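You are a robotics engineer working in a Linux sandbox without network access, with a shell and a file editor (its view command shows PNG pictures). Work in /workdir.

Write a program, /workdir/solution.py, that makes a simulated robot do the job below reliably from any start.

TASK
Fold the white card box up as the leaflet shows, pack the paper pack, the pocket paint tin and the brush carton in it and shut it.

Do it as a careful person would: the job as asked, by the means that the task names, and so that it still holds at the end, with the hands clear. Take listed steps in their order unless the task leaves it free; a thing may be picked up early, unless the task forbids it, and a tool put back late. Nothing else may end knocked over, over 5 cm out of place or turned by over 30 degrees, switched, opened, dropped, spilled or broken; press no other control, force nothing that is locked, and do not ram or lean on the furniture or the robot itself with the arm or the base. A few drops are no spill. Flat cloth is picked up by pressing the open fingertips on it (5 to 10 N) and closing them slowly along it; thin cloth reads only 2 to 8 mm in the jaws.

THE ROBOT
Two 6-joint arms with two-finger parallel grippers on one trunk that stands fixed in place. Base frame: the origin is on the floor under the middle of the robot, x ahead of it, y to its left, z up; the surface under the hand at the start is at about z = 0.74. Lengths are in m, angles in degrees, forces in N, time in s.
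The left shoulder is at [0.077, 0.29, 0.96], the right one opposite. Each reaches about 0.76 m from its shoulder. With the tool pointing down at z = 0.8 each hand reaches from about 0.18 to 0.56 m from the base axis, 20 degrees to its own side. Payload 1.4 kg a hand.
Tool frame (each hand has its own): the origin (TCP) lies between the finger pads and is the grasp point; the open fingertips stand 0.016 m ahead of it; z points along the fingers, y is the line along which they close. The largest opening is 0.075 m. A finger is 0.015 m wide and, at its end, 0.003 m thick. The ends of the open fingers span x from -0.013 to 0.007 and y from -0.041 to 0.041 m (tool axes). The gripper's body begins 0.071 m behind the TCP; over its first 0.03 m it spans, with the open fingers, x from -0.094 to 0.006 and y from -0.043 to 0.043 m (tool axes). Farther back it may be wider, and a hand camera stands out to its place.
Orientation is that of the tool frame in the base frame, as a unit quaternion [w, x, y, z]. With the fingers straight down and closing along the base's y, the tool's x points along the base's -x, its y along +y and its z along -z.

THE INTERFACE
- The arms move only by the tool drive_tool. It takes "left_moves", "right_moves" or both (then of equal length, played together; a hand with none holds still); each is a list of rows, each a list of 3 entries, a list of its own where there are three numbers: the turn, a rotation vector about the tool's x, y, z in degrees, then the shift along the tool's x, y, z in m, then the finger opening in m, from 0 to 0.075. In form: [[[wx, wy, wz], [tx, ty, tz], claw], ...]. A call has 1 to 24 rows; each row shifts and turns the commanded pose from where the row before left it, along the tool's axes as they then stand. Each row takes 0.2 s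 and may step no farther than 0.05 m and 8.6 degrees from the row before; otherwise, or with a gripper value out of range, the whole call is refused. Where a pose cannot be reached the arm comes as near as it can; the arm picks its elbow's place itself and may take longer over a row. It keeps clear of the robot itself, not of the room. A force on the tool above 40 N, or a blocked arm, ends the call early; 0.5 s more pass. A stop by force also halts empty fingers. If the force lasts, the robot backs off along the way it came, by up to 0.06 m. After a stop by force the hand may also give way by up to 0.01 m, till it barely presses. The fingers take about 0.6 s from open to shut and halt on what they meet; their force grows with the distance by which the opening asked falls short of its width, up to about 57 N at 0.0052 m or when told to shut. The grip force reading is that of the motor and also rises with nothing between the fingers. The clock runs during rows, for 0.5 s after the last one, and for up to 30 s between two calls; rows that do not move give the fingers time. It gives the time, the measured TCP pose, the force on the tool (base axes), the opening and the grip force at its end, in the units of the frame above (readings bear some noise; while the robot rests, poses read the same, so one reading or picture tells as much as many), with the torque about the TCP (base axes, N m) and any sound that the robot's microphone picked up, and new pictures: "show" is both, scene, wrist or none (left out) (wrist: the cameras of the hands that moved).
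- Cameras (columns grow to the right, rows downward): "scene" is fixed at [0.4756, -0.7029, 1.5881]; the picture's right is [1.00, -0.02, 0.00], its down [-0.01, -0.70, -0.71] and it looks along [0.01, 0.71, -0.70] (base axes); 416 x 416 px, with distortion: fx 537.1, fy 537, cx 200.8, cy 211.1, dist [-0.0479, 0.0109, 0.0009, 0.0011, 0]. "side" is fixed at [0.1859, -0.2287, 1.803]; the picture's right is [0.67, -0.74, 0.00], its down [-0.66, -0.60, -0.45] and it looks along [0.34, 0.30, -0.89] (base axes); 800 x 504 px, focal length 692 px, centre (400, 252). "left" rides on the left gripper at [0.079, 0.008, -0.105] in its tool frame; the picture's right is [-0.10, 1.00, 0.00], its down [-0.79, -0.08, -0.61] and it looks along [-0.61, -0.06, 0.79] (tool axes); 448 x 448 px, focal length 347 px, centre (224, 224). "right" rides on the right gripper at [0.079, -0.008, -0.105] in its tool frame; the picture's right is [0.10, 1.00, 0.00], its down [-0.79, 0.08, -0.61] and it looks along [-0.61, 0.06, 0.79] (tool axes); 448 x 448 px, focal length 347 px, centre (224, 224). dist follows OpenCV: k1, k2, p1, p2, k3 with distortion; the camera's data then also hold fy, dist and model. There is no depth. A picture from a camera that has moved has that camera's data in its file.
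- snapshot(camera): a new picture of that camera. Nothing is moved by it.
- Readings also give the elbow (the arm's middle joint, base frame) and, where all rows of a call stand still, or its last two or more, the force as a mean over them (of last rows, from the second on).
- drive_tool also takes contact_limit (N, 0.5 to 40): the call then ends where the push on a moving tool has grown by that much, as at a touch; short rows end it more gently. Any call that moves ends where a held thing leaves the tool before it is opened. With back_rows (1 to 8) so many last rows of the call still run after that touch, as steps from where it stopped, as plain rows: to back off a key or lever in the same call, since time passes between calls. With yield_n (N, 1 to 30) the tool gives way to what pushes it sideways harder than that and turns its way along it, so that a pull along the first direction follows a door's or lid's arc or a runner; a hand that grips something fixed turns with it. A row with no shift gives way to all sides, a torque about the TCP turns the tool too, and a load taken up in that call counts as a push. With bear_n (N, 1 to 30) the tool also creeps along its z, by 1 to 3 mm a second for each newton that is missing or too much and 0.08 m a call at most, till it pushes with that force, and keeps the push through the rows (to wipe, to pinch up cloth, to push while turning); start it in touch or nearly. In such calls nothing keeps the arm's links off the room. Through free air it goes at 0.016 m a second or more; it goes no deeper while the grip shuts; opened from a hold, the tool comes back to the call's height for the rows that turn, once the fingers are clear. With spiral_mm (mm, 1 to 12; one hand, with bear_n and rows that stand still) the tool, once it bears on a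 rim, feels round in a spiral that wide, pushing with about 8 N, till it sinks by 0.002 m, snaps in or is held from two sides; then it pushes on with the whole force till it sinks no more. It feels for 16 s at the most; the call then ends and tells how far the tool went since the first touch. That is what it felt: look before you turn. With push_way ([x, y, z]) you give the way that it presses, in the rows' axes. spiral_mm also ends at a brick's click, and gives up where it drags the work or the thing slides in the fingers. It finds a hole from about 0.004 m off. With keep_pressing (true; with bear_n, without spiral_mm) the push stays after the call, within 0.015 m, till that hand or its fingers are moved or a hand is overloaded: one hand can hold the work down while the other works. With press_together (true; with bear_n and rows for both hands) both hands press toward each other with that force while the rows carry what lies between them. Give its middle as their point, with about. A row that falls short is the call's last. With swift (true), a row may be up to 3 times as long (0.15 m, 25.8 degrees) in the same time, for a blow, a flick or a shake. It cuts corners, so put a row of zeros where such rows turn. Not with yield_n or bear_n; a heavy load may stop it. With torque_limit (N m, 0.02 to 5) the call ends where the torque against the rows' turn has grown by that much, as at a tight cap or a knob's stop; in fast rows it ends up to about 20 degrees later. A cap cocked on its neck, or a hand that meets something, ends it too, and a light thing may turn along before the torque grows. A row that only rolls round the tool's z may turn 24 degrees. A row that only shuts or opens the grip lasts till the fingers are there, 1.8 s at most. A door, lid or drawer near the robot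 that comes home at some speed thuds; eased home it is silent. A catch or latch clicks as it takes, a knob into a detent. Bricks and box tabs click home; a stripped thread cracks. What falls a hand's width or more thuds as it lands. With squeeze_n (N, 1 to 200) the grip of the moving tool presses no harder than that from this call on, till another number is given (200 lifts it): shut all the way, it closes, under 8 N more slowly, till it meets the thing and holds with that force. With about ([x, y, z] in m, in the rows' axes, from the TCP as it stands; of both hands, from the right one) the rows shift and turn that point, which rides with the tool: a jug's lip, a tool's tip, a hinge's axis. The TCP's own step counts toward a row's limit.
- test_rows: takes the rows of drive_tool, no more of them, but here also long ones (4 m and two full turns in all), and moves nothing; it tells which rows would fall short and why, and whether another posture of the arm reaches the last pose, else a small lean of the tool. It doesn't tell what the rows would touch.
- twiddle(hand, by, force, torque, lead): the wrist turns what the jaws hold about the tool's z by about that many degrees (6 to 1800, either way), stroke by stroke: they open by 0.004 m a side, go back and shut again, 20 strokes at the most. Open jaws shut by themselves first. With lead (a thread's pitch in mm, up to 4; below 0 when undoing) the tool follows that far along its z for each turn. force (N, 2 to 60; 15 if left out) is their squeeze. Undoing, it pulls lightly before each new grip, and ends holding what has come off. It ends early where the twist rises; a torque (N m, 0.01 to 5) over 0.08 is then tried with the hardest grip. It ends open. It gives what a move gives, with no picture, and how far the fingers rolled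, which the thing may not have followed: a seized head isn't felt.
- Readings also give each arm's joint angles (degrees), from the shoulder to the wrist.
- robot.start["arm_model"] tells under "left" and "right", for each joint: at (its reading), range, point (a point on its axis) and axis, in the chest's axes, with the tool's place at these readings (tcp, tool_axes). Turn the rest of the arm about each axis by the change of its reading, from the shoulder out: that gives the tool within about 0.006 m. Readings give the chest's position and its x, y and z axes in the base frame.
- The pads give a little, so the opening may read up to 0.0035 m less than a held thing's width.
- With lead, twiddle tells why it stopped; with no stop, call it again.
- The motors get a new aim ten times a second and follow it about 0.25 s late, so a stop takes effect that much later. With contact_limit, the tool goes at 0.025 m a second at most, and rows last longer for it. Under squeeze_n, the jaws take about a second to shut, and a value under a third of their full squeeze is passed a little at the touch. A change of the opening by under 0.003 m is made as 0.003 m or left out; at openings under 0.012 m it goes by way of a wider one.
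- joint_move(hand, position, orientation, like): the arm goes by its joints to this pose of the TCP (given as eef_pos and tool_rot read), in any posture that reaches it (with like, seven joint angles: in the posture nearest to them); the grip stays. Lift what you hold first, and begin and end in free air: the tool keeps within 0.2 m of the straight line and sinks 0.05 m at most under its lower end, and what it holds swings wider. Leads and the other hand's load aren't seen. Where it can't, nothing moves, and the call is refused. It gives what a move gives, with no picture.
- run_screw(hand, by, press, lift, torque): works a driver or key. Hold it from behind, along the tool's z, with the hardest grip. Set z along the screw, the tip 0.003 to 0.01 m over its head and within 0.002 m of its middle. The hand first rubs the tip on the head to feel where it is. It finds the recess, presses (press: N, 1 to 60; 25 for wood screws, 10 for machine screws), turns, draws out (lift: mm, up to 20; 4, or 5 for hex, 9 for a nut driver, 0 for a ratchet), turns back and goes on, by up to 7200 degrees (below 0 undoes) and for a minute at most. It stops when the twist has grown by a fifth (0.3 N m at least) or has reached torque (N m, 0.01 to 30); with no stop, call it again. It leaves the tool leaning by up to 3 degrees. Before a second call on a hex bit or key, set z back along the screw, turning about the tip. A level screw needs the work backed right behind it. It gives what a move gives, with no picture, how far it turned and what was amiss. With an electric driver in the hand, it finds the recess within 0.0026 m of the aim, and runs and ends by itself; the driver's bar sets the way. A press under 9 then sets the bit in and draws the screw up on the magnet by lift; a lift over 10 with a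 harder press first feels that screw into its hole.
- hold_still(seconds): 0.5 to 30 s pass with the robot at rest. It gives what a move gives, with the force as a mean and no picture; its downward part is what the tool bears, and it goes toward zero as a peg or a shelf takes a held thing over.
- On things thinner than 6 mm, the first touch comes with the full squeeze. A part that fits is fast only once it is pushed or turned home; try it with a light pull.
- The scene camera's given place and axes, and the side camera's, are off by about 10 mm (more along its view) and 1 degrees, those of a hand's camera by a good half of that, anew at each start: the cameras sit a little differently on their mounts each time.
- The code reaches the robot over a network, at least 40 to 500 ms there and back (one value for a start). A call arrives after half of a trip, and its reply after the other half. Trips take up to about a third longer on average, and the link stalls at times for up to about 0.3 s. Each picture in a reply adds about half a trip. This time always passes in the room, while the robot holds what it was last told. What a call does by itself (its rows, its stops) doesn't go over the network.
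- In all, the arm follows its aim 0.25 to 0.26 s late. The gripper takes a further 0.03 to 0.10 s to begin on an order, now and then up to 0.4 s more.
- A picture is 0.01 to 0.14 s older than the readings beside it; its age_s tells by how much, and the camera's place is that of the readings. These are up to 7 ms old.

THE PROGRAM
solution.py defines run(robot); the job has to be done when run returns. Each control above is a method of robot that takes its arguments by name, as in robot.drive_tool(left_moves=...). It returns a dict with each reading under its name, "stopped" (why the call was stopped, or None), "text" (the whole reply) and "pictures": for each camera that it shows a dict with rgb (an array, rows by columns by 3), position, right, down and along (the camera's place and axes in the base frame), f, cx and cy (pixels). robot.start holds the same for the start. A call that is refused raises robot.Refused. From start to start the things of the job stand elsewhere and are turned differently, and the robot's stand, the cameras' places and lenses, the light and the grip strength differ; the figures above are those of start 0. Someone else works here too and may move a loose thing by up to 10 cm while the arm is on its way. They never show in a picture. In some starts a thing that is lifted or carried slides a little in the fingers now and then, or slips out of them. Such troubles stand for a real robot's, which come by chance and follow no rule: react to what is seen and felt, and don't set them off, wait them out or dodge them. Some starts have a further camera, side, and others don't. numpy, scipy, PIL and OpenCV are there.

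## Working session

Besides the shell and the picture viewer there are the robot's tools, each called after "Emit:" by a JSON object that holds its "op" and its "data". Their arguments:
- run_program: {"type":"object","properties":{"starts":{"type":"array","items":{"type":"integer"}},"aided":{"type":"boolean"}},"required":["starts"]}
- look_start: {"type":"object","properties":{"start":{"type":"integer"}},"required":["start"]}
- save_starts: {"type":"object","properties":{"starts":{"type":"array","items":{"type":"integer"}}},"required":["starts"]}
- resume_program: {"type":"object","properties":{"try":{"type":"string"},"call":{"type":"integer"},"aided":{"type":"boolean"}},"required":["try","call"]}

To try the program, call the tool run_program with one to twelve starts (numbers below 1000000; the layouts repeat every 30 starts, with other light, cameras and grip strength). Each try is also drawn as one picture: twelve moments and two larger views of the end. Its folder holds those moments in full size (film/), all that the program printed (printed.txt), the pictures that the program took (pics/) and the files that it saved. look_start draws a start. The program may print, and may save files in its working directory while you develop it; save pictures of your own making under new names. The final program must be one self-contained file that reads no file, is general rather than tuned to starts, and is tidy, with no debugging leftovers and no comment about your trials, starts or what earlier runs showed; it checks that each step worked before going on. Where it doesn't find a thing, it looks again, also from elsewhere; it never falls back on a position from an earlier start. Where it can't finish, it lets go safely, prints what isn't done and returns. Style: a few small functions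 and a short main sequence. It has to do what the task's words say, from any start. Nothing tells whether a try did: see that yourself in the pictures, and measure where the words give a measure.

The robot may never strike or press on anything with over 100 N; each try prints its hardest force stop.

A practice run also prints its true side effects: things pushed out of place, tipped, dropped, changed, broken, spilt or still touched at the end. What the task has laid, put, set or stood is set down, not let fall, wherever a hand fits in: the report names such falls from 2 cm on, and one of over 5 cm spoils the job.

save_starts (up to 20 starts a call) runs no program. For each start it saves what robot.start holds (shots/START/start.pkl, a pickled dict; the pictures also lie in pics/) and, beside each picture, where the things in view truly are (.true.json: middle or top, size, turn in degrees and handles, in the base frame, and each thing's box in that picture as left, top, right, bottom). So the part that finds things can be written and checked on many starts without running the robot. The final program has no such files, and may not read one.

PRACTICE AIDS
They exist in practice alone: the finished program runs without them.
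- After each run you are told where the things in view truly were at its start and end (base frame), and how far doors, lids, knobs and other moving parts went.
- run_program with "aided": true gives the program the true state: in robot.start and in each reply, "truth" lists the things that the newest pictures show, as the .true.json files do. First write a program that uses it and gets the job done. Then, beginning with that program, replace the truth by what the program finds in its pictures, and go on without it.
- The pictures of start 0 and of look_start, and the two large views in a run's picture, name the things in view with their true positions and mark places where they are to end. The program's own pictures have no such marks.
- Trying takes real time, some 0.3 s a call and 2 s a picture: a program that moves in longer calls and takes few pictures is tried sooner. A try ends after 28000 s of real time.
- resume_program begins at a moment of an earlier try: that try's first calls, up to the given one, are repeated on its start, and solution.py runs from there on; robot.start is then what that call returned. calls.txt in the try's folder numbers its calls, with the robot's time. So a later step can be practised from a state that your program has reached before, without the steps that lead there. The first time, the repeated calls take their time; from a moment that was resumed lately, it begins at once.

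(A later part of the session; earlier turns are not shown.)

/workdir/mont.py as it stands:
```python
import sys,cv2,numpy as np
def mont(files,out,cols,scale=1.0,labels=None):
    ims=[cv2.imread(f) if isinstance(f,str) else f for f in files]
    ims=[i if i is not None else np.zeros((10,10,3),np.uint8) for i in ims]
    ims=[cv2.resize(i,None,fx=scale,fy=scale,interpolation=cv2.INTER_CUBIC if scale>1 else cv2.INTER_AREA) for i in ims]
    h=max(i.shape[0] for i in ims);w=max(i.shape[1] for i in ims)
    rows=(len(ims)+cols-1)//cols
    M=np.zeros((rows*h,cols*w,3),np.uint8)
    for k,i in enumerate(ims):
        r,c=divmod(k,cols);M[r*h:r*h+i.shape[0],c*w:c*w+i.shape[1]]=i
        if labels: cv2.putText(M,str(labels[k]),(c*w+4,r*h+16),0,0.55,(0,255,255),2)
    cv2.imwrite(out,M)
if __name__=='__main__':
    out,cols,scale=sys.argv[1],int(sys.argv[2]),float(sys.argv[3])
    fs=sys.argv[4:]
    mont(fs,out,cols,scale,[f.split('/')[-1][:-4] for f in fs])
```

```bash
cd /workdir && cp solution.py sol_149.py && cat chk.py chk2.py
```

```text
import sys,glob,cv2,numpy as np
from mont import mont
run=sys.argv[1];A=[];B=[];L=[]
for d in sorted(glob.glob(f'runs/{run}_start*/')):
    fs=sorted(glob.glob(d+'pics/*_left.png'));best=(0,None)
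    for f in fs[-30:]:
        im=cv2.imread(f);h,s,v=cv2.split(cv2.cvtColor(im[...,::-1].astype(np.float32)+12,cv2.COLOR_RGB2HSV))
        n=min(((h>a)&(h<b)&(s>c)&(v>70)).sum() for a,b,c in[(5,63,0.55),(155,215,0.3),(240,330,0.25)])
        if n>500: best=(n,im)
    A.append(best[1]);L.append(d.split('start')[1][:-1])
    B.append(cv2.imread(sorted(glob.glob(d+'film/*'))[-1]))
    print(d,open(d+'printed.txt').read().strip().replace('\n',' / '))
mont(A,'/tmp/a.png',6,0.7,L);mont(B,'/tmp/b.png',4,1,L)
print(sorted(glob.glob(d+'film/*'))[-4:],B[0].shape)
import sys,glob,cv2,json,numpy as np
from mont import mont
run=sys.argv[1];A=[];L=[]
for cam in('left','side'):
  for d in sorted(glob.glob(f'runs/{run}_start*/')):
    f=sorted(glob.glob(d+f'pics/*_{cam}.png'),key=lambda f:int(f.split('/')[-1].split('_')[0]))
    if not f: A.append(None);L.append('');continue
    f=f[-1];im=cv2.imread(f)
    if cam=='side':
        j=json.load(open(f[:-3]+'json'));p=np.array([0.41,0.155,0.77])-j['position']
        z=p@j['along'];u=int(j['cx']+j['f']*(p@j['right'])/z);v=int(j['cy']+j['f']*(p@j['down'])/z)
        im=cv2.resize(cv2.getRectSubPix(im,(200,200),(u,v)),(448,448),interpolation=cv2.INTER_CUBIC)
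    A.append(im);L.append(d.split('start')[1][:-1])
mont(A,'/tmp/b.png',6,0.66,L)
```

Emit:
{"op": "run_program", "data": {"starts": [336,337,338,339,340,341,342,343,344,345,346,347]}}

```text
start 336: the program ran to its end; ended at 1151 s after 631 calls; force stops 0; side effects: none; picture: runs/149_start336/film.png
truly, at the start (base frame, m): white card box middle [0.404, 0.084, 0.741], turned 2.0 degrees; paper pack middle [0.381, -0.217, 0.748], turned 167.0 degrees; white card box inside top [0.404, 0.086, 0.743], turned 2.0 degrees; pocket paint tin middle [0.246, -0.172, 0.749], turned -12.0 degrees; brush carton middle [0.505, -0.221, 0.748], turned 44.0 degrees; white card box left side middle [0.292, 0.079, 0.741], turned to 0.0 degrees (shut 90.0, open 0.0); white card box left front ear middle [0.297, -0.023, 0.741], turned to -0.0 degrees (shut 90.0, open 0.0); white card box left back ear middle [0.288, 0.18, 0.741], turned to 0.0 degrees (shut 90.0, open 0.0); white card box inner wall middle [0.41, -0.074, 0.741], turned to -0.0 degrees (shut 90.0, open 0.0); white card box wall top middle [0.409, -0.046, 0.741], turned to -0.0 degrees (shut 90.0, open 0.0); white card box front wall middle [0.408, -0.018, 0.741], turned to -0.0 degrees (shut 90.0, open 0.0); white card box back wall middle [0.4, 0.186, 0.741], turned to -0.0 degrees (shut 90.0, open 0.0); white card box left lid wing middle [0.294, 0.281, 0.741], turned to 0.0 degrees (shut 90.0, open 0.0); white card box right front ear middle [0.519, -0.014, 0.741], turned to -0.0 degrees (shut 90.0, open 0.0); white card box right side middle [0.515, 0.089, 0.741], turned to 0.0 degrees (shut 90.0, open 0.0); white card box lid middle [0.395, 0.282, 0.741], turned to 0.0 degrees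 (shut 90.0, open 0.0)
truly, at the end (base frame, m): white card box middle [0.417, 0.149, 0.741], turned 0.0 degrees; paper pack middle [0.396, 0.185, 0.751], turned -180.0 degrees; white card box inside top [0.417, 0.151, 0.743], turned 0.0 degrees; pocket paint tin middle [0.395, 0.123, 0.752], turned 1.0 degrees; brush carton middle [0.466, 0.147, 0.751], turned -90.0 degrees; white page block middle [0.436, 0.577, 0.801], turned 2.0 degrees; blue divider middle [0.441, 0.623, 0.801], turned 2.0 degrees; slotted block middle [0.435, 0.621, 0.753], turned -88.0 degrees; white card box left back ear middle [0.358, 0.222, 0.767], turned to 89.4 degrees (shut 90.0, open 0.0); white card box back wall middle [0.417, 0.227, 0.767], turned to 87.6 degrees (shut 90.0, open 0.0); white card box left lid wing middle [0.334, 0.154, 0.769], turned to 87.9 degrees (shut 90.0, open 0.0); white card box left side middle [0.33, 0.149, 0.767], turned to 89.7 degrees (shut 90.0, open 0.0); white card box right back ear middle [0.476, 0.222, 0.767], turned to 89.4 degrees (shut 90.0, open 0.0); white card box lid middle [0.417, 0.156, 0.788], turned to 94.9 degrees (shut 90.0, open 0.0)
truly, parts that move: white card box left side turns from 90 (shut) to 0 (open) degrees: 0 at the start, 0 to 136.5 on the way, 89.7 at the end; white card box left front ear turns from 90 (shut) to 0 (open) degrees: -0 at the start, -4.1 to 154.1 on the way, 89.6 at the end; white card box left back ear turns from 90 (shut) to 0 (open) degrees: 0 at the start, -4.1 to 160.1 on the way, 89.4 at the end; white card box inner wall turns from 90 (shut) to 0 (open) degrees: -0 at the start, -0 to 122.4 on the way, 86.7 at the end; white card box wall top turns from 90 (shut) to 0 (open) degrees: -0 at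 the start, -0.1 to 93.8 on the way, 93.7 at the end; white card box front wall turns from 90 (shut) to 0 (open) degrees: -0 at the start, -0.7 to 90.9 on the way, 89.5 at the end; white card box back wall turns from 90 (shut) to 0 (open) degrees: -0 at the start, -1.2 to 90.5 on the way, 87.6 at the end; white card box left lid wing turns from 90 (shut) to 0 (open) degrees: 0 at the start, 0 to 150.4 on the way, 87.9 at the end
The box is folded, packed and shut.

start 337: the program ran to its end; ended at 1192 s after 626 calls; force stops 0; side effects: none; picture: runs/149_start337/film.png
truly, at the start (base frame, m): white card box middle [0.442, 0.291, 0.741], turned 141.0 degrees; paper pack middle [0.483, -0.062, 0.748], turned 162.0 degrees; white card box inside top [0.441, 0.289, 0.743], turned 141.0 degrees; pocket paint tin middle [0.327, -0.148, 0.749], turned 128.0 degrees; brush carton middle [0.609, -0.11, 0.748], turned 85.0 degrees; white card box back wall middle [0.379, 0.211, 0.741], turned to -0.0 degrees (shut 90.0, open 0.0); white card box lid middle [0.318, 0.136, 0.741], turned to 0.0 degrees (shut 90.0, open 0.0); white card box right back ear middle [0.292, 0.281, 0.741], turned to 0.0 degrees (shut 90.0, open 0.0); white card box right lid wing middle [0.237, 0.197, 0.741], turned to 0.0 degrees (shut 90.0, open 0.0); white card box left back ear middle [0.466, 0.142, 0.741], turned to 0.0 degrees (shut 90.0, open 0.0); white card box left lid wing middle [0.395, 0.07, 0.741], turned to 0.0 degrees (shut 90.0, open 0.0); white card box lid flap middle [0.261, 0.064, 0.741], turned to 0.0 degrees (shut 90.0, open 0.0); white card box right side middle [0.355, 0.36, 0.741], turned to 0.0 degrees (shut 90.0, open 0.0); white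 card box left side middle [0.529, 0.221, 0.741], turned to -0.0 degrees (shut 90.0, open 0.0); white card box front wall middle [0.506, 0.37, 0.741], turned to -0.0 degrees (shut 90.0, open 0.0); white card box right front ear middle [0.419, 0.44, 0.741], turned to -0.0 degrees (shut 90.0, open 0.0)
truly, at the end (base frame, m): white card box middle [0.39, 0.159, 0.741], turned 1.0 degrees; paper pack middle [0.363, 0.194, 0.751], turned -179.0 degrees; white card box inside top [0.39, 0.161, 0.743], turned 1.0 degrees; pocket paint tin middle [0.366, 0.133, 0.752], turned -179.0 degrees; brush carton middle [0.44, 0.166, 0.751], turned -89.0 degrees; brass thumb nut middle [0.319, 0.7, 0.746], turned -90.0 degrees; white card box left back ear middle [0.33, 0.231, 0.767], turned to 89.4 degrees (shut 90.0, open 0.0); white card box back wall middle [0.388, 0.237, 0.767], turned to 87.6 degrees (shut 90.0, open 0.0); brass thumb nut middle [0.319, 0.76, 0.746], turned -90.0 degrees; white card box left lid wing middle [0.308, 0.162, 0.77], turned to 88.5 degrees (shut 90.0, open 0.0); white card box left side middle [0.304, 0.157, 0.767], turned to 89.5 degrees (shut 90.0, open 0.0); white page block middle [0.484, 0.666, 0.801], turned 0.0 degrees; white card box right back ear middle [0.447, 0.234, 0.767], turned to 89.4 degrees (shut 90.0, open 0.0); white card box lid middle [0.39, 0.166, 0.79], turned to 94.0 degrees (shut 90.0, open 0.0); blue divider middle [0.49, 0.711, 0.801], turned 0.0 degrees; slotted block middle [0.484, 0.71, 0.753], turned -90.0 degrees
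truly, parts that move: white card box back wall turns from 90 (shut) to 0 (open) degrees: -0 at the start, -1.8 to 90.5 on the way, 87.6 at the end; white card box lid turns from 90 (shut) to 0 (open) degrees: 0 at the start, -1.3 to 94.1 on the way, 94 at the end; white card box right back ear turns from 90 (shut) to 0 (open) degrees: 0 at the start, -11.5 to 165.5 on the way, 89.4 at the end; white card box right lid wing turns from 90 (shut) to 0 (open) degrees: 0 at the start, 0 to 161.5 on the way, 89.6 at the end; white card box left back ear turns from 90 (shut) to 0 (open) degrees: 0 at the start, -2.2 to 160 on the way, 89.4 at the end; white card box left lid wing turns from 90 (shut) to 0 (open) degrees: 0 at the start, 0 to 152.3 on the way, 88.5 at the end; white card box lid flap turns from 90 (shut) to 0 (open) degrees: 0 at the start, 0 to 122.1 on the way, 85.5 at the end; white card box right side turns from 90 (shut) to 0 (open) degrees: 0 at the start, 0 to 140.1 on the way, 89.5 at the end
The box is folded, packed and shut.

start 338: the program ran to its end; ended at 1294 s after 637 calls; force stops 0; side effects: none; picture: runs/149_start338/film.png
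truly, at the start (base frame, m): white card box middle [0.443, 0.182, 0.741], turned 10.0 degrees; paper pack middle [0.426, -0.094, 0.748], turned -82.0 degrees; white card box inside top [0.442, 0.183, 0.743], turned 10.0 degrees; pocket paint tin middle [0.323, -0.041, 0.749], turned -122.0 degrees; brush carton middle [0.584, -0.065, 0.748], turned 116.0 degrees; white card box left side middle [0.333, 0.162, 0.741], turned to 0.0 degrees (shut 90.0, open 0.0); white card box left front ear middle [0.351, 0.061, 0.741], turned to -0.0 degrees (shut 90.0, open 0.0); white card box left back ear middle [0.315, 0.262, 0.741], turned to 0.0 degrees (shut 90.0, open 0.0); white card box front wall middle [0.46, 0.081, 0.741], turned to -0.0 degrees (shut 90.0, open 0.0); white card box wall top middle [0.465, 0.053, 0.741], turned to -0.0 degrees (shut 90.0, open 0.0); white card box back wall middle [0.425, 0.282, 0.741], turned to -0.0 degrees (shut 90.0, open 0.0); white card box inner wall middle [0.47, 0.026, 0.741], turned to 0.0 degrees (shut 90.0, open 0.0); white card box left lid wing middle [0.308, 0.362, 0.741], turned to 0.0 degrees (shut 90.0, open 0.0); white card box right side middle [0.553, 0.201, 0.741], turned to 0.0 degrees (shut 90.0, open 0.0); white card box right front ear middle [0.57, 0.1, 0.741], turned to -0.0 degrees (shut 90.0, open 0.0); white card box lid middle [0.408, 0.377, 0.741], turned to 0.0 degrees (shut 90.0, open 0.0)
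truly, at the end (base frame, m): white card box middle [0.412, 0.15, 0.741], turned 0.0 degrees; pocket paint tin middle [0.388, 0.126, 0.752], turned -180.0 degrees; brush carton middle [0.461, 0.155, 0.755], turned 91.0 degrees; white card box left back ear middle [0.353, 0.224, 0.767], turned to 89.4 degrees (shut 90.0, open 0.0); brass thumb nut middle [0.319, 0.75, 0.746], turned -90.0 degrees; white card box back wall middle [0.412, 0.228, 0.767], turned to 87.5 degrees (shut 90.0, open 0.0); white page block middle [0.484, 0.716, 0.801], turned 0.0 degrees; white card box left side middle [0.326, 0.15, 0.767], turned to 89.7 degrees (shut 90.0, open 0.0); white card box right back ear middle [0.47, 0.224, 0.767], turned to 89.4 degrees (shut 90.0, open 0.0); white card box lid middle [0.412, 0.158, 0.791], turned to 93.1 degrees (shut 90.0, open 0.0); brass thumb nut middle [0.319, 0.81, 0.746], turned -90.0 degrees; blue divider middle [0.49, 0.761, 0.801], turned 0.0 degrees
truly, parts that move: white card box left side turns from 90 (shut) to 0 (open) degrees: 0 at the start, 0 to 137.9 on the way, 89.7 at the end; white card box left front ear turns from 90 (shut) to 0 (open) degrees: -0 at the start, -6.9 to 153.8 on the way, 89.6 at the end; white card box left back ear turns from 90 (shut) to 0 (open) degrees: 0 at the start, -6.9 to 160.4 on the way, 89.4 at the end; white card box front wall turns from 90 (shut) to 0 (open) degrees: -0 at the start, -1 to 91.4 on the way, 89.5 at the end; white card box wall top turns from 90 (shut) to 0 (open) degrees: -0 at the start, -0.1 to 93.8 on the way, 93.5 at the end; white card box back wall turns from 90 (shut) to 0 (open) degrees: -0 at the start, -1.3 to 90.5 on the way, 87.5 at the end; white card box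 inner wall turns from 90 (shut) to 0 (open) degrees: 0 at the start, 0 to 124 on the way, 86.7 at the end; white card box left lid wing turns from 90 (shut) to 0 (open) degrees: 0 at the start, 0 to 154.8 on the way, 87.9 at the end
The box is folded, packed and shut.

start 339: the program ran to its end; ended at 1195 s after 643 calls; force stops 0; side effects: none; picture: runs/149_start339/film.png
truly, at the start (base frame, m): white card box middle [0.425, 0.239, 0.741], turned 24.0 degrees; paper pack middle [0.473, -0.033, 0.748], turned -101.0 degrees; white card box inside top [0.425, 0.24, 0.743], turned 24.0 degrees; pocket paint tin middle [0.459, -0.133, 0.749], turned -178.0 degrees; brush carton middle [0.588, -0.001, 0.748], turned 91.0 degrees; white card box left side middle [0.323, 0.193, 0.741], turned to 0.0 degrees (shut 90.0, open 0.0); white card box left back ear middle [0.282, 0.286, 0.741], turned to 0.0 degrees (shut 90.0, open 0.0); white card box back wall middle [0.384, 0.332, 0.741], turned to -0.0 degrees (shut 90.0, open 0.0); white card box left front ear middle [0.365, 0.1, 0.741], turned to -0.0 degrees (shut 90.0, open 0.0); white card box front wall middle [0.467, 0.146, 0.741], turned to -0.0 degrees (shut 90.0, open 0.0); white card box left lid wing middle [0.251, 0.381, 0.741], turned to 0.0 degrees (shut 90.0, open 0.0); white card box wall top middle [0.478, 0.12, 0.741], turned to -0.0 degrees (shut 90.0, open 0.0); white card box lid middle [0.344, 0.42, 0.741], turned to 0.0 degrees (shut 90.0, open 0.0); white card box right side middle [0.527, 0.284, 0.741], turned to -0.0 degrees (shut 90.0, open 0.0); white card box inner wall middle [0.49, 0.094, 0.741], turned to 0.0 degrees (shut 90.0, open 0.0); white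 card box right back ear middle [0.486, 0.377, 0.741], turned to 0.0 degrees (shut 90.0, open 0.0)
truly, at the end (base frame, m): white card box middle [0.396, 0.144, 0.741], turned 1.0 degrees; white card box inside top [0.396, 0.145, 0.743], turned 1.0 degrees; pocket paint tin middle [0.377, 0.12, 0.752], turned -178.0 degrees; brush carton middle [0.446, 0.152, 0.751], turned -89.0 degrees; white card box left back ear middle [0.336, 0.216, 0.767], turned to 89.6 degrees (shut 90.0, open 0.0); brass thumb nut middle [0.319, 0.75, 0.746], turned -90.0 degrees; white card box back wall middle [0.395, 0.22, 0.767], turned to 89.7 degrees (shut 90.0, open 0.0); white card box left lid wing middle [0.314, 0.145, 0.769], turned to 87.9 degrees (shut 90.0, open 0.0); white card box left side middle [0.31, 0.142, 0.767], turned to 89.5 degrees (shut 90.0, open 0.0); white page block middle [0.484, 0.716, 0.801], turned 0.0 degrees; brass thumb nut middle [0.319, 0.81, 0.746], turned -90.0 degrees; white card box right back ear middle [0.454, 0.218, 0.767], turned to 89.6 degrees (shut 90.0, open 0.0); white card box lid middle [0.396, 0.149, 0.788], turned to 92.9 degrees (shut 90.0, open 0.0); blue divider middle [0.49, 0.761, 0.801], turned 0.0 degrees
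truly, parts that move: white card box left side turns from 90 (shut) to 0 (open) degrees: 0 at the start, 0 to 136.8 on the way, 89.5 at the end; white card box left back ear turns from 90 (shut) to 0 (open) degrees: 0 at the start, -4.7 to 160 on the way, 89.6 at the end; white card box back wall turns from 90 (shut) to 0 (open) degrees: -0 at the start, -1 to 90.5 on the way, 89.7 at the end; white card box left front ear turns from 90 (shut) to 0 (open) degrees: -0 at the start, -4.7 to 154 on the way, 89.6 at the end; white card box front wall turns from 90 (shut) to 0 (open) degrees: -0 at the start, -2.5 to 90.8 on the way, 89.5 at the end; white card box left lid wing turns from 90 (shut) to 0 (open) degrees: 0 at the start, 0 to 154.9 on the way, 87.9 at the end; white card box wall top turns from 90 (shut) to 0 (open) degrees: -0 at the start, -0 to 91.9 on the way, 91.9 at the end; white card box lid turns from 90 (shut) to 0 (open) degrees: 0 at the start, -1.5 to 92.9 on the way, 92.9 at the end
The box is folded, packed and shut.

start 340: the program ran to its end; ended at 1361 s after 620 calls; force stops 1, the hardest at 40 N; side effects: none; picture: runs/149_start340/film.png
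truly, at the start (base frame, m): white card box middle [0.391, 0.192, 0.741], turned -25.0 degrees; paper pack middle [0.427, -0.097, 0.748], turned -151.0 degrees; white card box inside top [0.392, 0.194, 0.743], turned -25.0 degrees; pocket paint tin middle [0.3, -0.127, 0.749], turned -124.0 degrees; brush carton middle [0.562, -0.11, 0.748], turned 144.0 degrees; white card box front wall middle [0.349, 0.1, 0.741], turned to -0.0 degrees (shut 90.0, open 0.0); white card box left front ear middle [0.247, 0.146, 0.741], turned to -0.0 degrees (shut 90.0, open 0.0); white card box wall top middle [0.337, 0.074, 0.741], turned to -0.0 degrees (shut 90.0, open 0.0); white card box inner wall middle [0.325, 0.049, 0.741], turned to 0.0 degrees (shut 90.0, open 0.0); white card box left side middle [0.29, 0.239, 0.741], turned to -0.0 degrees (shut 90.0, open 0.0); white card box right front ear middle [0.45, 0.053, 0.741], turned to -0.0 degrees (shut 90.0, open 0.0); white card box right side middle [0.493, 0.146, 0.741], turned to 0.0 degrees (shut 90.0, open 0.0); white card box back wall middle [0.434, 0.285, 0.741], turned to -0.0 degrees (shut 90.0, open 0.0); white card box left back ear middle [0.332, 0.331, 0.741], turned to 0.0 degrees (shut 90.0, open 0.0); white card box right back ear middle [0.535, 0.238, 0.741], turned to 0.0 degrees (shut 90.0, open 0.0); white card box lid middle [0.474, 0.372, 0.741], turned to 0.0 degrees (shut 90.0, open 0.0)
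truly, at the end (base frame, m): white card box middle [0.389, 0.161, 0.741], turned 0.0 degrees; white card box inside top [0.389, 0.162, 0.743], turned 0.0 degrees; pocket paint tin middle [0.366, 0.133, 0.752], turned -179.0 degrees; brush carton middle [0.44, 0.166, 0.755], turned 90.0 degrees; brass thumb nut middle [0.319, 0.7, 0.746], turned -90.0 degrees; white card box left back ear middle [0.33, 0.234, 0.767], turned to 89.4 degrees (shut 90.0, open 0.0); white card box back wall middle [0.389, 0.238, 0.767], turned to 87.6 degrees (shut 90.0, open 0.0); white card box left lid wing middle [0.307, 0.165, 0.77], turned to 89.5 degrees (shut 90.0, open 0.0); brass thumb nut middle [0.319, 0.76, 0.746], turned -90.0 degrees; white card box left side middle [0.302, 0.161, 0.767], turned to 89.7 degrees (shut 90.0, open 0.0); white page block middle [0.484, 0.666, 0.801], turned 0.0 degrees; white card box lid middle [0.389, 0.168, 0.789], turned to 94.3 degrees (shut 90.0, open 0.0); white card box right back ear middle [0.448, 0.234, 0.767], turned to 89.4 degrees (shut 90.0, open 0.0); blue divider middle [0.49, 0.711, 0.801], turned 0.0 degrees; slotted block middle [0.484, 0.71, 0.753], turned -90.0 degrees; brown page block middle [0.484, 0.754, 0.801], turned 0.0 degrees
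truly, parts that move: white card box front wall turns from 90 (shut) to 0 (open) degrees: -0 at the start, -1.1 to 91.5 on the way, 89.5 at the end; white card box left front ear turns from 90 (shut) to 0 (open) degrees: -0 at the start, -9.9 to 154.2 on the way, 89.6 at the end; white card box wall top turns from 90 (shut) to 0 (open) degrees: -0 at the start, -0.1 to 93.7 on the way, 93.5 at the end; white card box inner wall turns from 90 (shut) to 0 (open) degrees: 0 at the start, 0 to 122.7 on the way, 86.8 at the end; white card box left side turns from 90 (shut) to 0 (open) degrees: -0 at the start, -0 to 139.3 on the way, 89.7 at the end; white card box right front ear turns from 90 (shut) to 0 (open) degrees: -0 at the start, -10.5 to 155 on the way, 89.6 at the end; white card box right side turns from 90 (shut) to 0 (open) degrees: 0 at the start, 0 to 139.6 on the way, 89.7 at the end; white card box back wall turns from 90 (shut) to 0 (open) degrees: -0 at the start, -1.6 to 90.5 on the way, 87.6 at the end
The box is folded, packed and shut.

start 341: the program ran to its end; ended at 1186 s after 602 calls; force stops 0; side effects: none; picture: runs/149_start341/film.png
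truly, at the start (base frame, m): white card box middle [0.421, 0.152, 0.741], turned -10.0 degrees; paper pack middle [0.46, -0.205, 0.748], turned 109.0 degrees; white card box inside top [0.421, 0.154, 0.743], turned -10.0 degrees; pocket paint tin middle [0.306, -0.154, 0.749], turned -74.0 degrees; brush carton middle [0.62, -0.094, 0.748], turned 22.0 degrees; white card box left front ear middle [0.294, 0.07, 0.741], turned to -0.0 degrees (shut 90.0, open 0.0); white card box left side middle [0.311, 0.171, 0.741], turned to 0.0 degrees (shut 90.0, open 0.0); white card box front wall middle [0.404, 0.052, 0.741], turned to -0.0 degrees (shut 90.0, open 0.0); white card box wall top middle [0.399, 0.024, 0.741], turned to -0.0 degrees (shut 90.0, open 0.0); white card box inner wall middle [0.395, -0.004, 0.741], turned to 0.0 degrees (shut 90.0, open 0.0); white card box left back ear middle [0.328, 0.271, 0.741], turned to 0.0 degrees (shut 90.0, open 0.0); white card box back wall middle [0.438, 0.253, 0.741], turned to -0.0 degrees (shut 90.0, open 0.0); white card box right front ear middle [0.514, 0.033, 0.741], turned to -0.0 degrees (shut 90.0, open 0.0); white card box right side middle [0.531, 0.134, 0.741], turned to 0.0 degrees (shut 90.0, open 0.0); white card box left lid wing middle [0.355, 0.368, 0.741], turned to 0.0 degrees (shut 90.0, open 0.0); white card box right back ear middle [0.548, 0.234, 0.741], turned to 0.0 degrees (shut 90.0, open 0.0)
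truly, at the end (base frame, m): white card box middle [0.402, 0.155, 0.741], turned 1.0 degrees; paper pack middle [0.374, 0.19, 0.751], turned -179.0 degrees; white card box inside top [0.402, 0.156, 0.743], turned 1.0 degrees; pocket paint tin middle [0.379, 0.131, 0.752], turned -179.0 degrees; brush carton middle [0.452, 0.164, 0.751], turned -89.0 degrees; white card box left back ear middle [0.342, 0.227, 0.767], turned to 89.9 degrees (shut 90.0, open 0.0); white page block middle [0.484, 0.616, 0.801], turned 0.0 degrees; white card box back wall middle [0.4, 0.232, 0.767], turned to 87.7 degrees (shut 90.0, open 0.0); white card box left lid wing middle [0.319, 0.158, 0.769], turned to 87.9 degrees (shut 90.0, open 0.0); white card box left side middle [0.315, 0.153, 0.767], turned to 89.7 degrees (shut 90.0, open 0.0); slotted block middle [0.484, 0.66, 0.753], turned -90.0 degrees; white card box right back ear middle [0.459, 0.229, 0.767], turned to 89.8 degrees (shut 90.0, open 0.0); white card box lid middle [0.401, 0.162, 0.788], turned to 94.9 degrees (shut 90.0, open 0.0)
truly, parts that move: white card box left front ear turns from 90 (shut) to 0 (open) degrees: -0 at the start, -4.3 to 154 on the way, 89.6 at the end; white card box left side turns from 90 (shut) to 0 (open) degrees: 0 at the start, 0 to 136.6 on the way, 89.7 at the end; white card box front wall turns from 90 (shut) to 0 (open) degrees: -0 at the start, -1 to 90.8 on the way, 89.5 at the end; white card box wall top turns from 90 (shut) to 0 (open) degrees: -0 at the start, -0.1 to 93.8 on the way, 93.6 at the end; white card box inner wall turns from 90 (shut) to 0 (open) degrees: 0 at the start, 0 to 123.1 on the way, 86.7 at the end; white card box left back ear turns from 90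 (shut) to 0 (open) degrees: 0 at the start, -4.2 to 159.9 on the way, 89.9 at the end; white card box back wall turns from 90 (shut) to 0 (open) degrees: -0 at the start, -1.2 to 90.5 on the way, 87.7 at the end; white card box right front ear turns from 90 (shut) to 0 (open) degrees: -0 at the start, -10.9 to 158.4 on the way, 89.6 at the end
The box is folded, packed and shut.

start 342: the program ran to its end; ended at 1342 s after 662 calls; force stops 0; side effects: none; picture: runs/149_start342/film.png
truly, at the start (base frame, m): white card box middle [0.342, 0.115, 0.741], turned -3.0 degrees; paper pack middle [0.318, -0.156, 0.748], turned 8.0 degrees; white card box inside top [0.342, 0.117, 0.743], turned -3.0 degrees; pocket paint tin middle [0.545, -0.07, 0.749], turned -37.0 degrees; brush carton middle [0.427, -0.21, 0.748], turned 120.0 degrees; white card box front wall middle [0.337, 0.013, 0.741], turned to -0.0 degrees (shut 90.0, open 0.0); white card box left side middle [0.231, 0.121, 0.741], turned to 0.0 degrees (shut 90.0, open 0.0); white card box wall top middle [0.336, -0.015, 0.741], turned to -0.0 degrees (shut 90.0, open 0.0); white card box left front ear middle [0.226, 0.018, 0.741], turned to -0.0 degrees (shut 90.0, open 0.0); white card box back wall middle [0.347, 0.217, 0.741], turned to -0.0 degrees (shut 90.0, open 0.0); white card box inner wall middle [0.334, -0.043, 0.741], turned to -0.0 degrees (shut 90.0, open 0.0); white card box right side middle [0.454, 0.109, 0.741], turned to 0.0 degrees (shut 90.0, open 0.0); white card box left back ear middle [0.236, 0.222, 0.741], turned to 0.0 degrees (shut 90.0, open 0.0); white card box right front ear middle [0.448, 0.007, 0.741], turned to -0.0 degrees (shut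 90.0, open 0.0); white card box right back ear middle [0.458, 0.211, 0.741], turned to 0.0 degrees (shut 90.0, open 0.0); white card box lid middle [0.352, 0.313, 0.741], turned to 0.0 degrees (shut 90.0, open 0.0)
truly, at the end (base frame, m): white card box middle [0.412, 0.151, 0.741], turned 1.0 degrees; paper pack middle [0.389, 0.184, 0.751], turned 0.0 degrees; pocket paint tin middle [0.389, 0.122, 0.752], turned 1.0 degrees; brush carton middle [0.462, 0.153, 0.751], turned 91.0 degrees; brass thumb nut middle [0.269, 0.65, 0.746], turned -90.0 degrees; white page block middle [0.434, 0.616, 0.801], turned 0.0 degrees; blue divider middle [0.44, 0.661, 0.801], turned 0.0 degrees; white card box left back ear middle [0.352, 0.224, 0.767], turned to 89.4 degrees (shut 90.0, open 0.0); brown page block middle [0.434, 0.704, 0.801], turned 0.0 degrees; slotted block middle [0.434, 0.66, 0.753], turned -90.0 degrees; white card box back wall middle [0.411, 0.229, 0.767], turned to 87.5 degrees (shut 90.0, open 0.0); white card box left lid wing middle [0.33, 0.154, 0.771], turned to 89.1 degrees (shut 90.0, open 0.0); white card box left side middle [0.326, 0.15, 0.767], turned to 89.7 degrees (shut 90.0, open 0.0); white card box right back ear middle [0.47, 0.226, 0.767], turned to 89.4 degrees (shut 90.0, open 0.0); white card box lid middle [0.412, 0.158, 0.79], turned to 93.3 degrees (shut 90.0, open 0.0)
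truly, parts that move: white card box front wall turns from 90 (shut) to 0 (open) degrees: -0 at the start, -2 to 90.6 on the way, 89.4 at the end; white card box left side turns from 90 (shut) to 0 (open) degrees: 0 at the start, 0 to 138.6 on the way, 89.7 at the end; white card box wall top turns from 90 (shut) to 0 (open) degrees: -0 at the start, -0.1 to 86.3 on the way, 85.4 at the end; white card box left front ear turns from 90 (shut) to 0 (open) degrees: -0 at the start, -8.4 to 153.9 on the way, 89.6 at the end; white card box back wall turns from 90 (shut) to 0 (open) degrees: -0 at the start, -1.7 to 90.5 on the way, 87.5 at the end; white card box inner wall turns from 90 (shut) to 0 (open) degrees: -0 at the start, -0 to 123.3 on the way, 93.8 at the end; white card box right side turns from 90 (shut) to 0 (open) degrees: 0 at the start, 0 to 140.2 on the way, 89.7 at the end; white card box left back ear turns from 90 (shut) to 0 (open) degrees: 0 at the start, -8.4 to 160.2 on the way, 89.4 at the end
The box is folded, packed and shut.

start 343: the program ran to its end; ended at 1487 s after 856 calls; force stops 1, the hardest at 40 N; side effects: none; picture: runs/149_start343/film.png
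truly, at the start (base frame, m): white card box middle [0.427, 0.237, 0.741], turned -1.0 degrees; paper pack middle [0.522, -0.031, 0.748], turned 60.0 degrees; white card box inside top [0.427, 0.239, 0.743], turned -1.0 degrees; pocket paint tin middle [0.375, -0.078, 0.749], turned -45.0 degrees; brush carton middle [0.656, -0.03, 0.748], turned 82.0 degrees; white card box left front ear middle [0.314, 0.136, 0.741], turned to -0.0 degrees (shut 90.0, open 0.0); white card box left side middle [0.315, 0.238, 0.741], turned to 0.0 degrees (shut 90.0, open 0.0); white card box front wall middle [0.426, 0.136, 0.741], turned to -0.0 degrees (shut 90.0, open 0.0); white card box wall top middle [0.425, 0.107, 0.741], turned to -0.0 degrees (shut 90.0, open 0.0); white card box left back ear middle [0.316, 0.34, 0.741], turned to 0.0 degrees (shut 90.0, open 0.0); white card box inner wall middle [0.425, 0.079, 0.741], turned to -0.0 degrees (shut 90.0, open 0.0); white card box back wall middle [0.428, 0.339, 0.741], turned to -0.0 degrees (shut 90.0, open 0.0); white card box right front ear middle [0.537, 0.134, 0.741], turned to -0.0 degrees (shut 90.0, open 0.0); white card box right side middle [0.538, 0.236, 0.741], turned to 0.0 degrees (shut 90.0, open 0.0); white card box left lid wing middle [0.328, 0.44, 0.741], turned to 0.0 degrees (shut 90.0, open 0.0); white card box lid middle [0.429, 0.436, 0.741], turned to 0.0 degrees (shut 90.0, open 0.0)
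truly, at the end (base frame, m): white card box middle [0.412, 0.148, 0.741], turned -1.0 degrees; paper pack middle [0.393, 0.185, 0.751], turned -1.0 degrees; white card box inside top [0.412, 0.15, 0.743], turned -1.0 degrees; pocket paint tin middle [0.389, 0.122, 0.752], turned -1.0 degrees; brush carton middle [0.459, 0.146, 0.751], turned -91.0 degrees; white card box left back ear middle [0.355, 0.223, 0.767], turned to 89.6 degrees (shut 90.0, open 0.0); white card box back wall middle [0.413, 0.226, 0.767], turned to 87.6 degrees (shut 90.0, open 0.0); brass thumb nut middle [0.369, 0.75, 0.746], turned -90.0 degrees; white card box left lid wing middle [0.33, 0.154, 0.77], turned to 89.0 degrees (shut 90.0, open 0.0); white card box left side middle [0.325, 0.15, 0.767], turned to 89.6 degrees (shut 90.0, open 0.0); white card box right back ear middle [0.472, 0.22, 0.767], turned to 89.6 degrees (shut 90.0, open 0.0); white card box lid middle [0.412, 0.155, 0.789], turned to 94.5 degrees (shut 90.0, open 0.0); brass thumb nut middle [0.369, 0.81, 0.746], turned -90.0 degrees; white page block middle [0.534, 0.716, 0.801], turned 0.0 degrees
truly, parts that move: white card box left front ear turns from 90 (shut) to 0 (open) degrees: -0 at the start, -5.4 to 154.2 on the way, 89.6 at the end; white card box left side turns from 90 (shut) to 0 (open) degrees: 0 at the start, 0 to 137.2 on the way, 89.6 at the end; white card box front wall turns from 90 (shut) to 0 (open) degrees: -0 at the start, -0.7 to 91.6 on the way, 89.5 at the end; white card box wall top turns from 90 (shut) to 0 (open) degrees: -0 at the start, -0.1 to 93.2 on the way, 92.9 at the end; white card box left back ear turns from 90 (shut) to 0 (open) degrees: 0 at the start, -5.4 to 160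 on the way, 89.6 at the end; white card box inner wall turns from 90 (shut) to 0 (open) degrees: -0 at the start, -0 to 123.1 on the way, 87.3 at the end; white card box back wall turns from 90 (shut) to 0 (open) degrees: -0 at the start, -2 to 90.5 on the way, 87.6 at the end; white card box right front ear turns from 90 (shut) to 0 (open) degrees: -0 at the start, -11.2 to 155 on the way, 89.6 at the end
Trouble: the left wing does not stay up
The box is folded, packed and shut.

start 344: the program ran to its end; ended at 1271 s after 603 calls; force stops 0; side effects: none; picture: runs/149_start344/film.png
truly, at the start (base frame, m): white card box middle [0.503, 0.072, 0.741], turned 23.0 degrees; paper pack middle [0.725, -0.119, 0.748], turned -118.0 degrees; white card box inside top [0.503, 0.074, 0.743], turned 23.0 degrees; pocket paint tin middle [0.46, -0.169, 0.749], turned 161.0 degrees; brush carton middle [0.605, -0.227, 0.748], turned 26.0 degrees; white card box left back ear middle [0.362, 0.123, 0.741], turned to 0.0 degrees (shut 90.0, open 0.0); white card box left front ear middle [0.44, -0.065, 0.741], turned to -0.0 degrees (shut 90.0, open 0.0); white card box left lid wing middle [0.333, 0.219, 0.741], turned to 0.0 degrees (shut 90.0, open 0.0); white card box left side middle [0.4, 0.029, 0.741], turned to 0.0 degrees (shut 90.0, open 0.0); white card box back wall middle [0.464, 0.166, 0.741], turned to -0.0 degrees (shut 90.0, open 0.0); white card box lid middle [0.427, 0.255, 0.741], turned to -0.0 degrees (shut 90.0, open 0.0); white card box inner wall middle [0.564, -0.073, 0.741], turned to -0.0 degrees (shut 90.0, open 0.0); white card box wall top middle [0.554, -0.048, 0.741], turned to -0.0 degrees (shut 90.0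, open 0.0); white card box front wall middle [0.543, -0.022, 0.741], turned to -0.0 degrees (shut 90.0, open 0.0); white card box lid flap middle [0.392, 0.34, 0.741], turned to 0.0 degrees (shut 90.0, open 0.0); white card box right back ear middle [0.567, 0.209, 0.741], turned to 0.0 degrees (shut 90.0, open 0.0)
truly, at the end (base frame, m): white card box middle [0.415, 0.155, 0.741], turned 1.0 degrees; paper pack middle [0.391, 0.19, 0.751], turned -179.0 degrees; pocket paint tin middle [0.393, 0.13, 0.752], turned -179.0 degrees; brush carton middle [0.463, 0.158, 0.751], turned -89.0 degrees; brass thumb nut middle [0.419, 0.6, 0.746], turned -90.0 degrees; white card box left back ear middle [0.355, 0.228, 0.767], turned to 89.4 degrees (shut 90.0, open 0.0); brass thumb nut middle [0.419, 0.66, 0.746], turned -90.0 degrees; white card box back wall middle [0.413, 0.233, 0.767], turned to 87.6 degrees (shut 90.0, open 0.0); white card box left lid wing middle [0.332, 0.158, 0.771], turned to 87.9 degrees (shut 90.0, open 0.0); white card box left side middle [0.328, 0.154, 0.767], turned to 89.7 degrees (shut 90.0, open 0.0); white card box right back ear middle [0.472, 0.23, 0.767], turned to 89.4 degrees (shut 90.0, open 0.0); white card box lid middle [0.415, 0.162, 0.79], turned to 93.8 degrees (shut 90.0, open 0.0); white page block middle [0.584, 0.566, 0.801], turned 0.0 degrees; blue divider middle [0.59, 0.611, 0.801], turned 0.0 degrees
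truly, parts that move: white card box left back ear turns from 90 (shut) to 0 (open) degrees: 0 at the start, -0.7 to 160 on the way, 89.4 at the end; white card box left front ear turns from 90 (shut) to 0 (open) degrees: -0 at the start, -0.7 to 154.4 on the way, 89.6 at the end; white card box left lid wing turns from 90 (shut) to 0 (open) degrees: 0 at the start, 0 to 151.4 on the way, 87.9 at the end; white card box left side turns from 90 (shut) to 0 (open) degrees: 0 at the start, 0 to 134.6 on the way, 89.7 at the end; white card box back wall turns from 90 (shut) to 0 (open) degrees: -0 at the start, -1.2 to 90.5 on the way, 87.6 at the end; white card box lid turns from 90 (shut) to 0 (open) degrees: -0 at the start, -1 to 94.3 on the way, 93.8 at the end; white card box inner wall turns from 90 (shut) to 0 (open) degrees: -0 at the start, -0 to 124 on the way, 87 at the end; white card box wall top turns from 90 (shut) to 0 (open) degrees: -0 at the start, -0.1 to 93.6 on the way, 93.3 at the end
The box is folded, packed and shut.

start 345: the program ran to its end; ended at 1424 s after 631 calls; force stops 1, the hardest at 40 N; side effects: none; picture: runs/149_start345/film.png
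truly, at the start (base frame, m): white card box middle [0.421, 0.217, 0.741], turned 12.0 degrees; paper pack middle [0.533, -0.022, 0.748], turned 112.0 degrees; white card box inside top [0.421, 0.218, 0.743], turned 12.0 degrees; pocket paint tin middle [0.349, -0.106, 0.749], turned 116.0 degrees; brush carton middle [0.568, -0.179, 0.748], turned -114.0 degrees; white card box left side middle [0.312, 0.193, 0.741], turned to 0.0 degrees (shut 90.0, open 0.0); white card box back wall middle [0.4, 0.316, 0.741], turned to -0.0 degrees (shut 90.0, open 0.0); white card box left back ear middle [0.291, 0.292, 0.741], turned to 0.0 degrees (shut 90.0, open 0.0); white card box front wall middle [0.443, 0.117, 0.741], turned to -0.0 degrees (shut 90.0, open 0.0); white card box left front ear middle [0.334, 0.093, 0.741], turned to -0.0 degrees (shut 90.0, open 0.0); white card box wall top middle [0.449, 0.089, 0.741], turned to -0.0 degrees (shut 90.0, open 0.0); white card box right side middle [0.53, 0.24, 0.741], turned to 0.0 degrees (shut 90.0, open 0.0); white card box right back ear middle [0.509, 0.339, 0.741], turned to 0.0 degrees (shut 90.0, open 0.0); white card box lid middle [0.379, 0.41, 0.741], turned to -0.0 degrees (shut 90.0, open 0.0); white card box left lid wing middle [0.28, 0.392, 0.741], turned to 0.0 degrees (shut 90.0, open 0.0); white card box inner wall middle [0.455, 0.062, 0.741], turned to -0.0 degrees (shut 90.0, open 0.0)
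truly, at the end (base frame, m): white card box middle [0.396, 0.158, 0.741], turned 1.0 degrees; white card box inside top [0.396, 0.16, 0.743], turned 1.0 degrees; pocket paint tin middle [0.371, 0.132, 0.752], turned 1.0 degrees; brush carton middle [0.446, 0.161, 0.751], turned 90.0 degrees; white card box left back ear middle [0.336, 0.231, 0.767], turned to 89.4 degrees (shut 90.0, open 0.0); white card box back wall middle [0.395, 0.236, 0.767], turned to 87.5 degrees (shut 90.0, open 0.0); white card box left lid wing middle [0.313, 0.161, 0.771], turned to 87.9 degrees (shut 90.0, open 0.0); white card box left side middle [0.309, 0.157, 0.767], turned to 89.5 degrees (shut 90.0, open 0.0); brass thumb nut middle [0.369, 0.75, 0.746], turned -90.0 degrees; white card box lid middle [0.396, 0.165, 0.79], turned to 93.7 degrees (shut 90.0, open 0.0); white card box right back ear middle [0.454, 0.232, 0.767], turned to 89.4 degrees (shut 90.0, open 0.0)
truly, parts that move: white card box left side turns from 90 (shut) to 0 (open) degrees: 0 at the start, 0 to 138.2 on the way, 89.5 at the end; white card box back wall turns from 90 (shut) to 0 (open) degrees: -0 at the start, -1.3 to 90.5 on the way, 87.5 at the end; white card box left back ear turns from 90 (shut) to 0 (open) degrees: 0 at the start, -7.6 to 160.2 on the way, 89.4 at the end; white card box front wall turns from 90 (shut) to 0 (open) degrees: -0 at the start, -0.7 to 90.7 on the way, 89.5 at the end; white card box left front ear turns from 90 (shut) to 0 (open) degrees: -0 at the start, -7.6 to 154 on the way, 89.6 at the end; white card box wall top turns from 90 (shut) to 0 (open) degrees: -0 at the start, -0.2 to 92.4 on the way, 91.9 at the end; white card box right side turns from 90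 (shut) to 0 (open) degrees: 0 at the start, 0 to 140 on the way, 89.5 at the end; white card box right back ear turns from 90 (shut) to 0 (open) degrees: 0 at the start, -11.3 to 167 on the way, 89.4 at the end
The box is folded, packed and shut.

start 346: the program ran to its end; ended at 1252 s after 648 calls; force stops 0; side effects: none; picture: runs/149_start346/film.png
truly, at the start (base frame, m): white card box middle [0.461, 0.295, 0.741], turned -6.0 degrees; paper pack middle [0.568, 0.052, 0.748], turned 112.0 degrees; white card box inside top [0.461, 0.297, 0.743], turned -6.0 degrees; pocket paint tin middle [0.41, -0.063, 0.749], turned 175.0 degrees; brush carton middle [0.525, -0.169, 0.748], turned -87.0 degrees; white card box left front ear middle [0.34, 0.204, 0.741], turned to -0.0 degrees (shut 90.0, open 0.0); white card box left side middle [0.35, 0.306, 0.741], turned to 0.0 degrees (shut 90.0, open 0.0); white card box front wall middle [0.451, 0.194, 0.741], turned to -0.0 degrees (shut 90.0, open 0.0); white card box wall top middle [0.448, 0.165, 0.741], turned to -0.0 degrees (shut 90.0, open 0.0); white card box inner wall middle [0.445, 0.138, 0.741], turned to 0.0 degrees (shut 90.0, open 0.0); white card box left back ear middle [0.36, 0.407, 0.741], turned to 0.0 degrees (shut 90.0, open 0.0); white card box back wall middle [0.471, 0.396, 0.741], turned to -0.0 degrees (shut 90.0, open 0.0); white card box right front ear middle [0.562, 0.182, 0.741], turned to -0.0 degrees (shut 90.0, open 0.0); white card box right side middle [0.572, 0.284, 0.741], turned to 0.0 degrees (shut 90.0, open 0.0); white card box left lid wing middle [0.38, 0.505, 0.741], turned to 0.0 degrees (shut 90.0, open 0.0); white card box lid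 middle [0.48, 0.492, 0.741], turned to 0.0 degrees (shut 90.0, open 0.0)
truly, at the end (base frame, m): white card box middle [0.421, 0.153, 0.741], turned 0.0 degrees; white card box inside top [0.421, 0.154, 0.743], turned 0.0 degrees; pocket paint tin middle [0.395, 0.127, 0.752], turned 180.0 degrees; brush carton middle [0.47, 0.155, 0.751], turned 90.0 degrees; white card box left back ear middle [0.362, 0.226, 0.767], turned to 89.8 degrees (shut 90.0, open 0.0); white card box back wall middle [0.421, 0.23, 0.767], turned to 87.7 degrees (shut 90.0, open 0.0); white card box left lid wing middle [0.338, 0.157, 0.769], turned to 87.9 degrees (shut 90.0, open 0.0); white page block middle [0.484, 0.716, 0.801], turned 0.0 degrees; white card box left side middle [0.334, 0.153, 0.767], turned to 89.7 degrees (shut 90.0, open 0.0); white card box right back ear middle [0.479, 0.226, 0.767], turned to 89.9 degrees (shut 90.0, open 0.0); white card box lid middle [0.421, 0.16, 0.788], turned to 94.9 degrees (shut 90.0, open 0.0); blue divider middle [0.49, 0.761, 0.801], turned 0.0 degrees
truly, parts that move: white card box left front ear turns from 90 (shut) to 0 (open) degrees: -0 at the start, -1.3 to 153.5 on the way, 89.6 at the end; white card box left side turns from 90 (shut) to 0 (open) degrees: 0 at the start, 0 to 133.9 on the way, 89.7 at the end; white card box front wall turns from 90 (shut) to 0 (open) degrees: -0 at the start, -1.1 to 91.1 on the way, 89.5 at the end; white card box wall top turns from 90 (shut) to 0 (open) degrees: -0 at the start, -0.1 to 93.8 on the way, 93.7 at the end; white card box inner wall turns from 90 (shut) to 0 (open) degrees: 0 at the start, 0 to 122.7 on the way, 86.7 at the end; white card box left back ear turns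 from 90 (shut) to 0 (open) degrees: 0 at the start, 0 to 160.5 on the way, 89.8 at the end; white card box back wall turns from 90 (shut) to 0 (open) degrees: -0 at the start, -1.3 to 90.6 on the way, 87.7 at the end; white card box right front ear turns from 90 (shut) to 0 (open) degrees: -0 at the start, -12.7 to 154.2 on the way, 89.6 at the end
The box is folded, packed and shut.

start 347: the program ran to its end; ended at 1184 s after 627 calls; force stops 0; side effects: none; picture: runs/149_start347/film.png
truly, at the start (base frame, m): white card box middle [0.52, 0.152, 0.741], turned 15.0 degrees; paper pack middle [0.694, -0.084, 0.748], turned -22.0 degrees; white card box inside top [0.52, 0.153, 0.743], turned 15.0 degrees; pocket paint tin middle [0.362, -0.041, 0.749], turned 110.0 degrees; brush carton middle [0.5, -0.11, 0.748], turned -145.0 degrees; white card box left side middle [0.412, 0.123, 0.741], turned to 0.0 degrees (shut 90.0, open 0.0); white card box left back ear middle [0.386, 0.221, 0.741], turned to 0.0 degrees (shut 90.0, open 0.0); white card box left front ear middle [0.439, 0.024, 0.741], turned to -0.0 degrees (shut 90.0, open 0.0); white card box left lid wing middle [0.371, 0.32, 0.741], turned to 0.0 degrees (shut 90.0, open 0.0); white card box back wall middle [0.494, 0.25, 0.741], turned to -0.0 degrees (shut 90.0, open 0.0); white card box front wall middle [0.546, 0.053, 0.741], turned to -0.0 degrees (shut 90.0, open 0.0); white card box wall top middle [0.554, 0.026, 0.741], turned to -0.0 degrees (shut 90.0, open 0.0); white card box lid middle [0.469, 0.343, 0.741], turned to 0.0 degrees (shut 90.0, open 0.0); white card box inner wall middle [0.561, -0.001, 0.741], turned to 0.0 degrees (shut 90.0,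 open 0.0); white card box right side middle [0.628, 0.18, 0.741], turned to 0.0 degrees (shut 90.0, open 0.0); white card box right back ear middle [0.602, 0.278, 0.741], turned to 0.0 degrees (shut 90.0, open 0.0)
truly, at the end (base frame, m): white card box middle [0.411, 0.152, 0.741], turned 0.0 degrees; paper pack middle [0.39, 0.187, 0.751], turned -1.0 degrees; white card box inside top [0.411, 0.154, 0.743], turned 0.0 degrees; pocket paint tin middle [0.389, 0.127, 0.752], turned 0.0 degrees; brush carton middle [0.461, 0.154, 0.751], turned 89.0 degrees; white card box left back ear middle [0.353, 0.226, 0.767], turned to 89.4 degrees (shut 90.0, open 0.0); white card box back wall middle [0.411, 0.23, 0.767], turned to 87.5 degrees (shut 90.0, open 0.0); white card box left lid wing middle [0.329, 0.157, 0.771], turned to 87.9 degrees (shut 90.0, open 0.0); white card box left side middle [0.325, 0.152, 0.767], turned to 89.7 degrees (shut 90.0, open 0.0); white page block middle [0.534, 0.666, 0.801], turned 0.0 degrees; white card box right back ear middle [0.47, 0.226, 0.767], turned to 89.4 degrees (shut 90.0, open 0.0); white card box lid middle [0.411, 0.159, 0.79], turned to 93.8 degrees (shut 90.0, open 0.0); blue divider middle [0.54, 0.711, 0.801], turned 0.0 degrees
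truly, parts that move: white card box left side turns from 90 (shut) to 0 (open) degrees: 0 at the start, 0 to 138 on the way, 89.7 at the end; white card box left back ear turns from 90 (shut) to 0 (open) degrees: 0 at the start, -7 to 160.2 on the way, 89.4 at the end; white card box left front ear turns from 90 (shut) to 0 (open) degrees: -0 at the start, -7 to 154.4 on the way, 89.6 at the end; white card box left lid wing turns from 90 (shut) to 0 (open) degrees: 0 at the start, 0 to 152.7 on the way, 87.9 at the end; white card box back wall turns from 90 (shut) to 0 (open) degrees: -0 at the start, -1.2 to 90.5 on the way, 87.5 at the end; white card box front wall turns from 90 (shut) to 0 (open) degrees: -0 at the start, -0.6 to 91.1 on the way, 89.5 at the end; white card box wall top turns from 90 (shut) to 0 (open) degrees: -0 at the start, -0.1 to 93.8 on the way, 93.6 at the end; white card box lid turns from 90 (shut) to 0 (open) degrees: 0 at the start, -0.9 to 95 on the way, 93.8 at the end
The box is folded, packed and shut.
```

```bash
cd /workdir && python3 chk.py 149 && python3 chk2.py 149
```

```text
runs/149_start336/ The box is folded, packed and shut.
runs/149_start337/ The box is folded, packed and shut.
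runs/149_start338/ The box is folded, packed and shut.
runs/149_start339/ The box is folded, packed and shut.
runs/149_start340/ The box is folded, packed and shut.
runs/149_start341/ The box is folded, packed and shut.
runs/149_start342/ The box is folded, packed and shut.
runs/149_start343/ Trouble: the left wing does not stay up / The box is folded, packed and shut.
runs/149_start344/ The box is folded, packed and shut.
runs/149_start345/ The box is folded, packed and shut.
runs/149_start346/ The box is folded, packed and shut.
runs/149_start347/ The box is folded, packed and shut.
['runs/149_start347/film/08_740s.png', 'runs/149_start347/film/09_915s.png', 'runs/149_start347/film/10_1071s.png', 'runs/149_start347/film/11_1184s.png'] (400, 640, 3)
```

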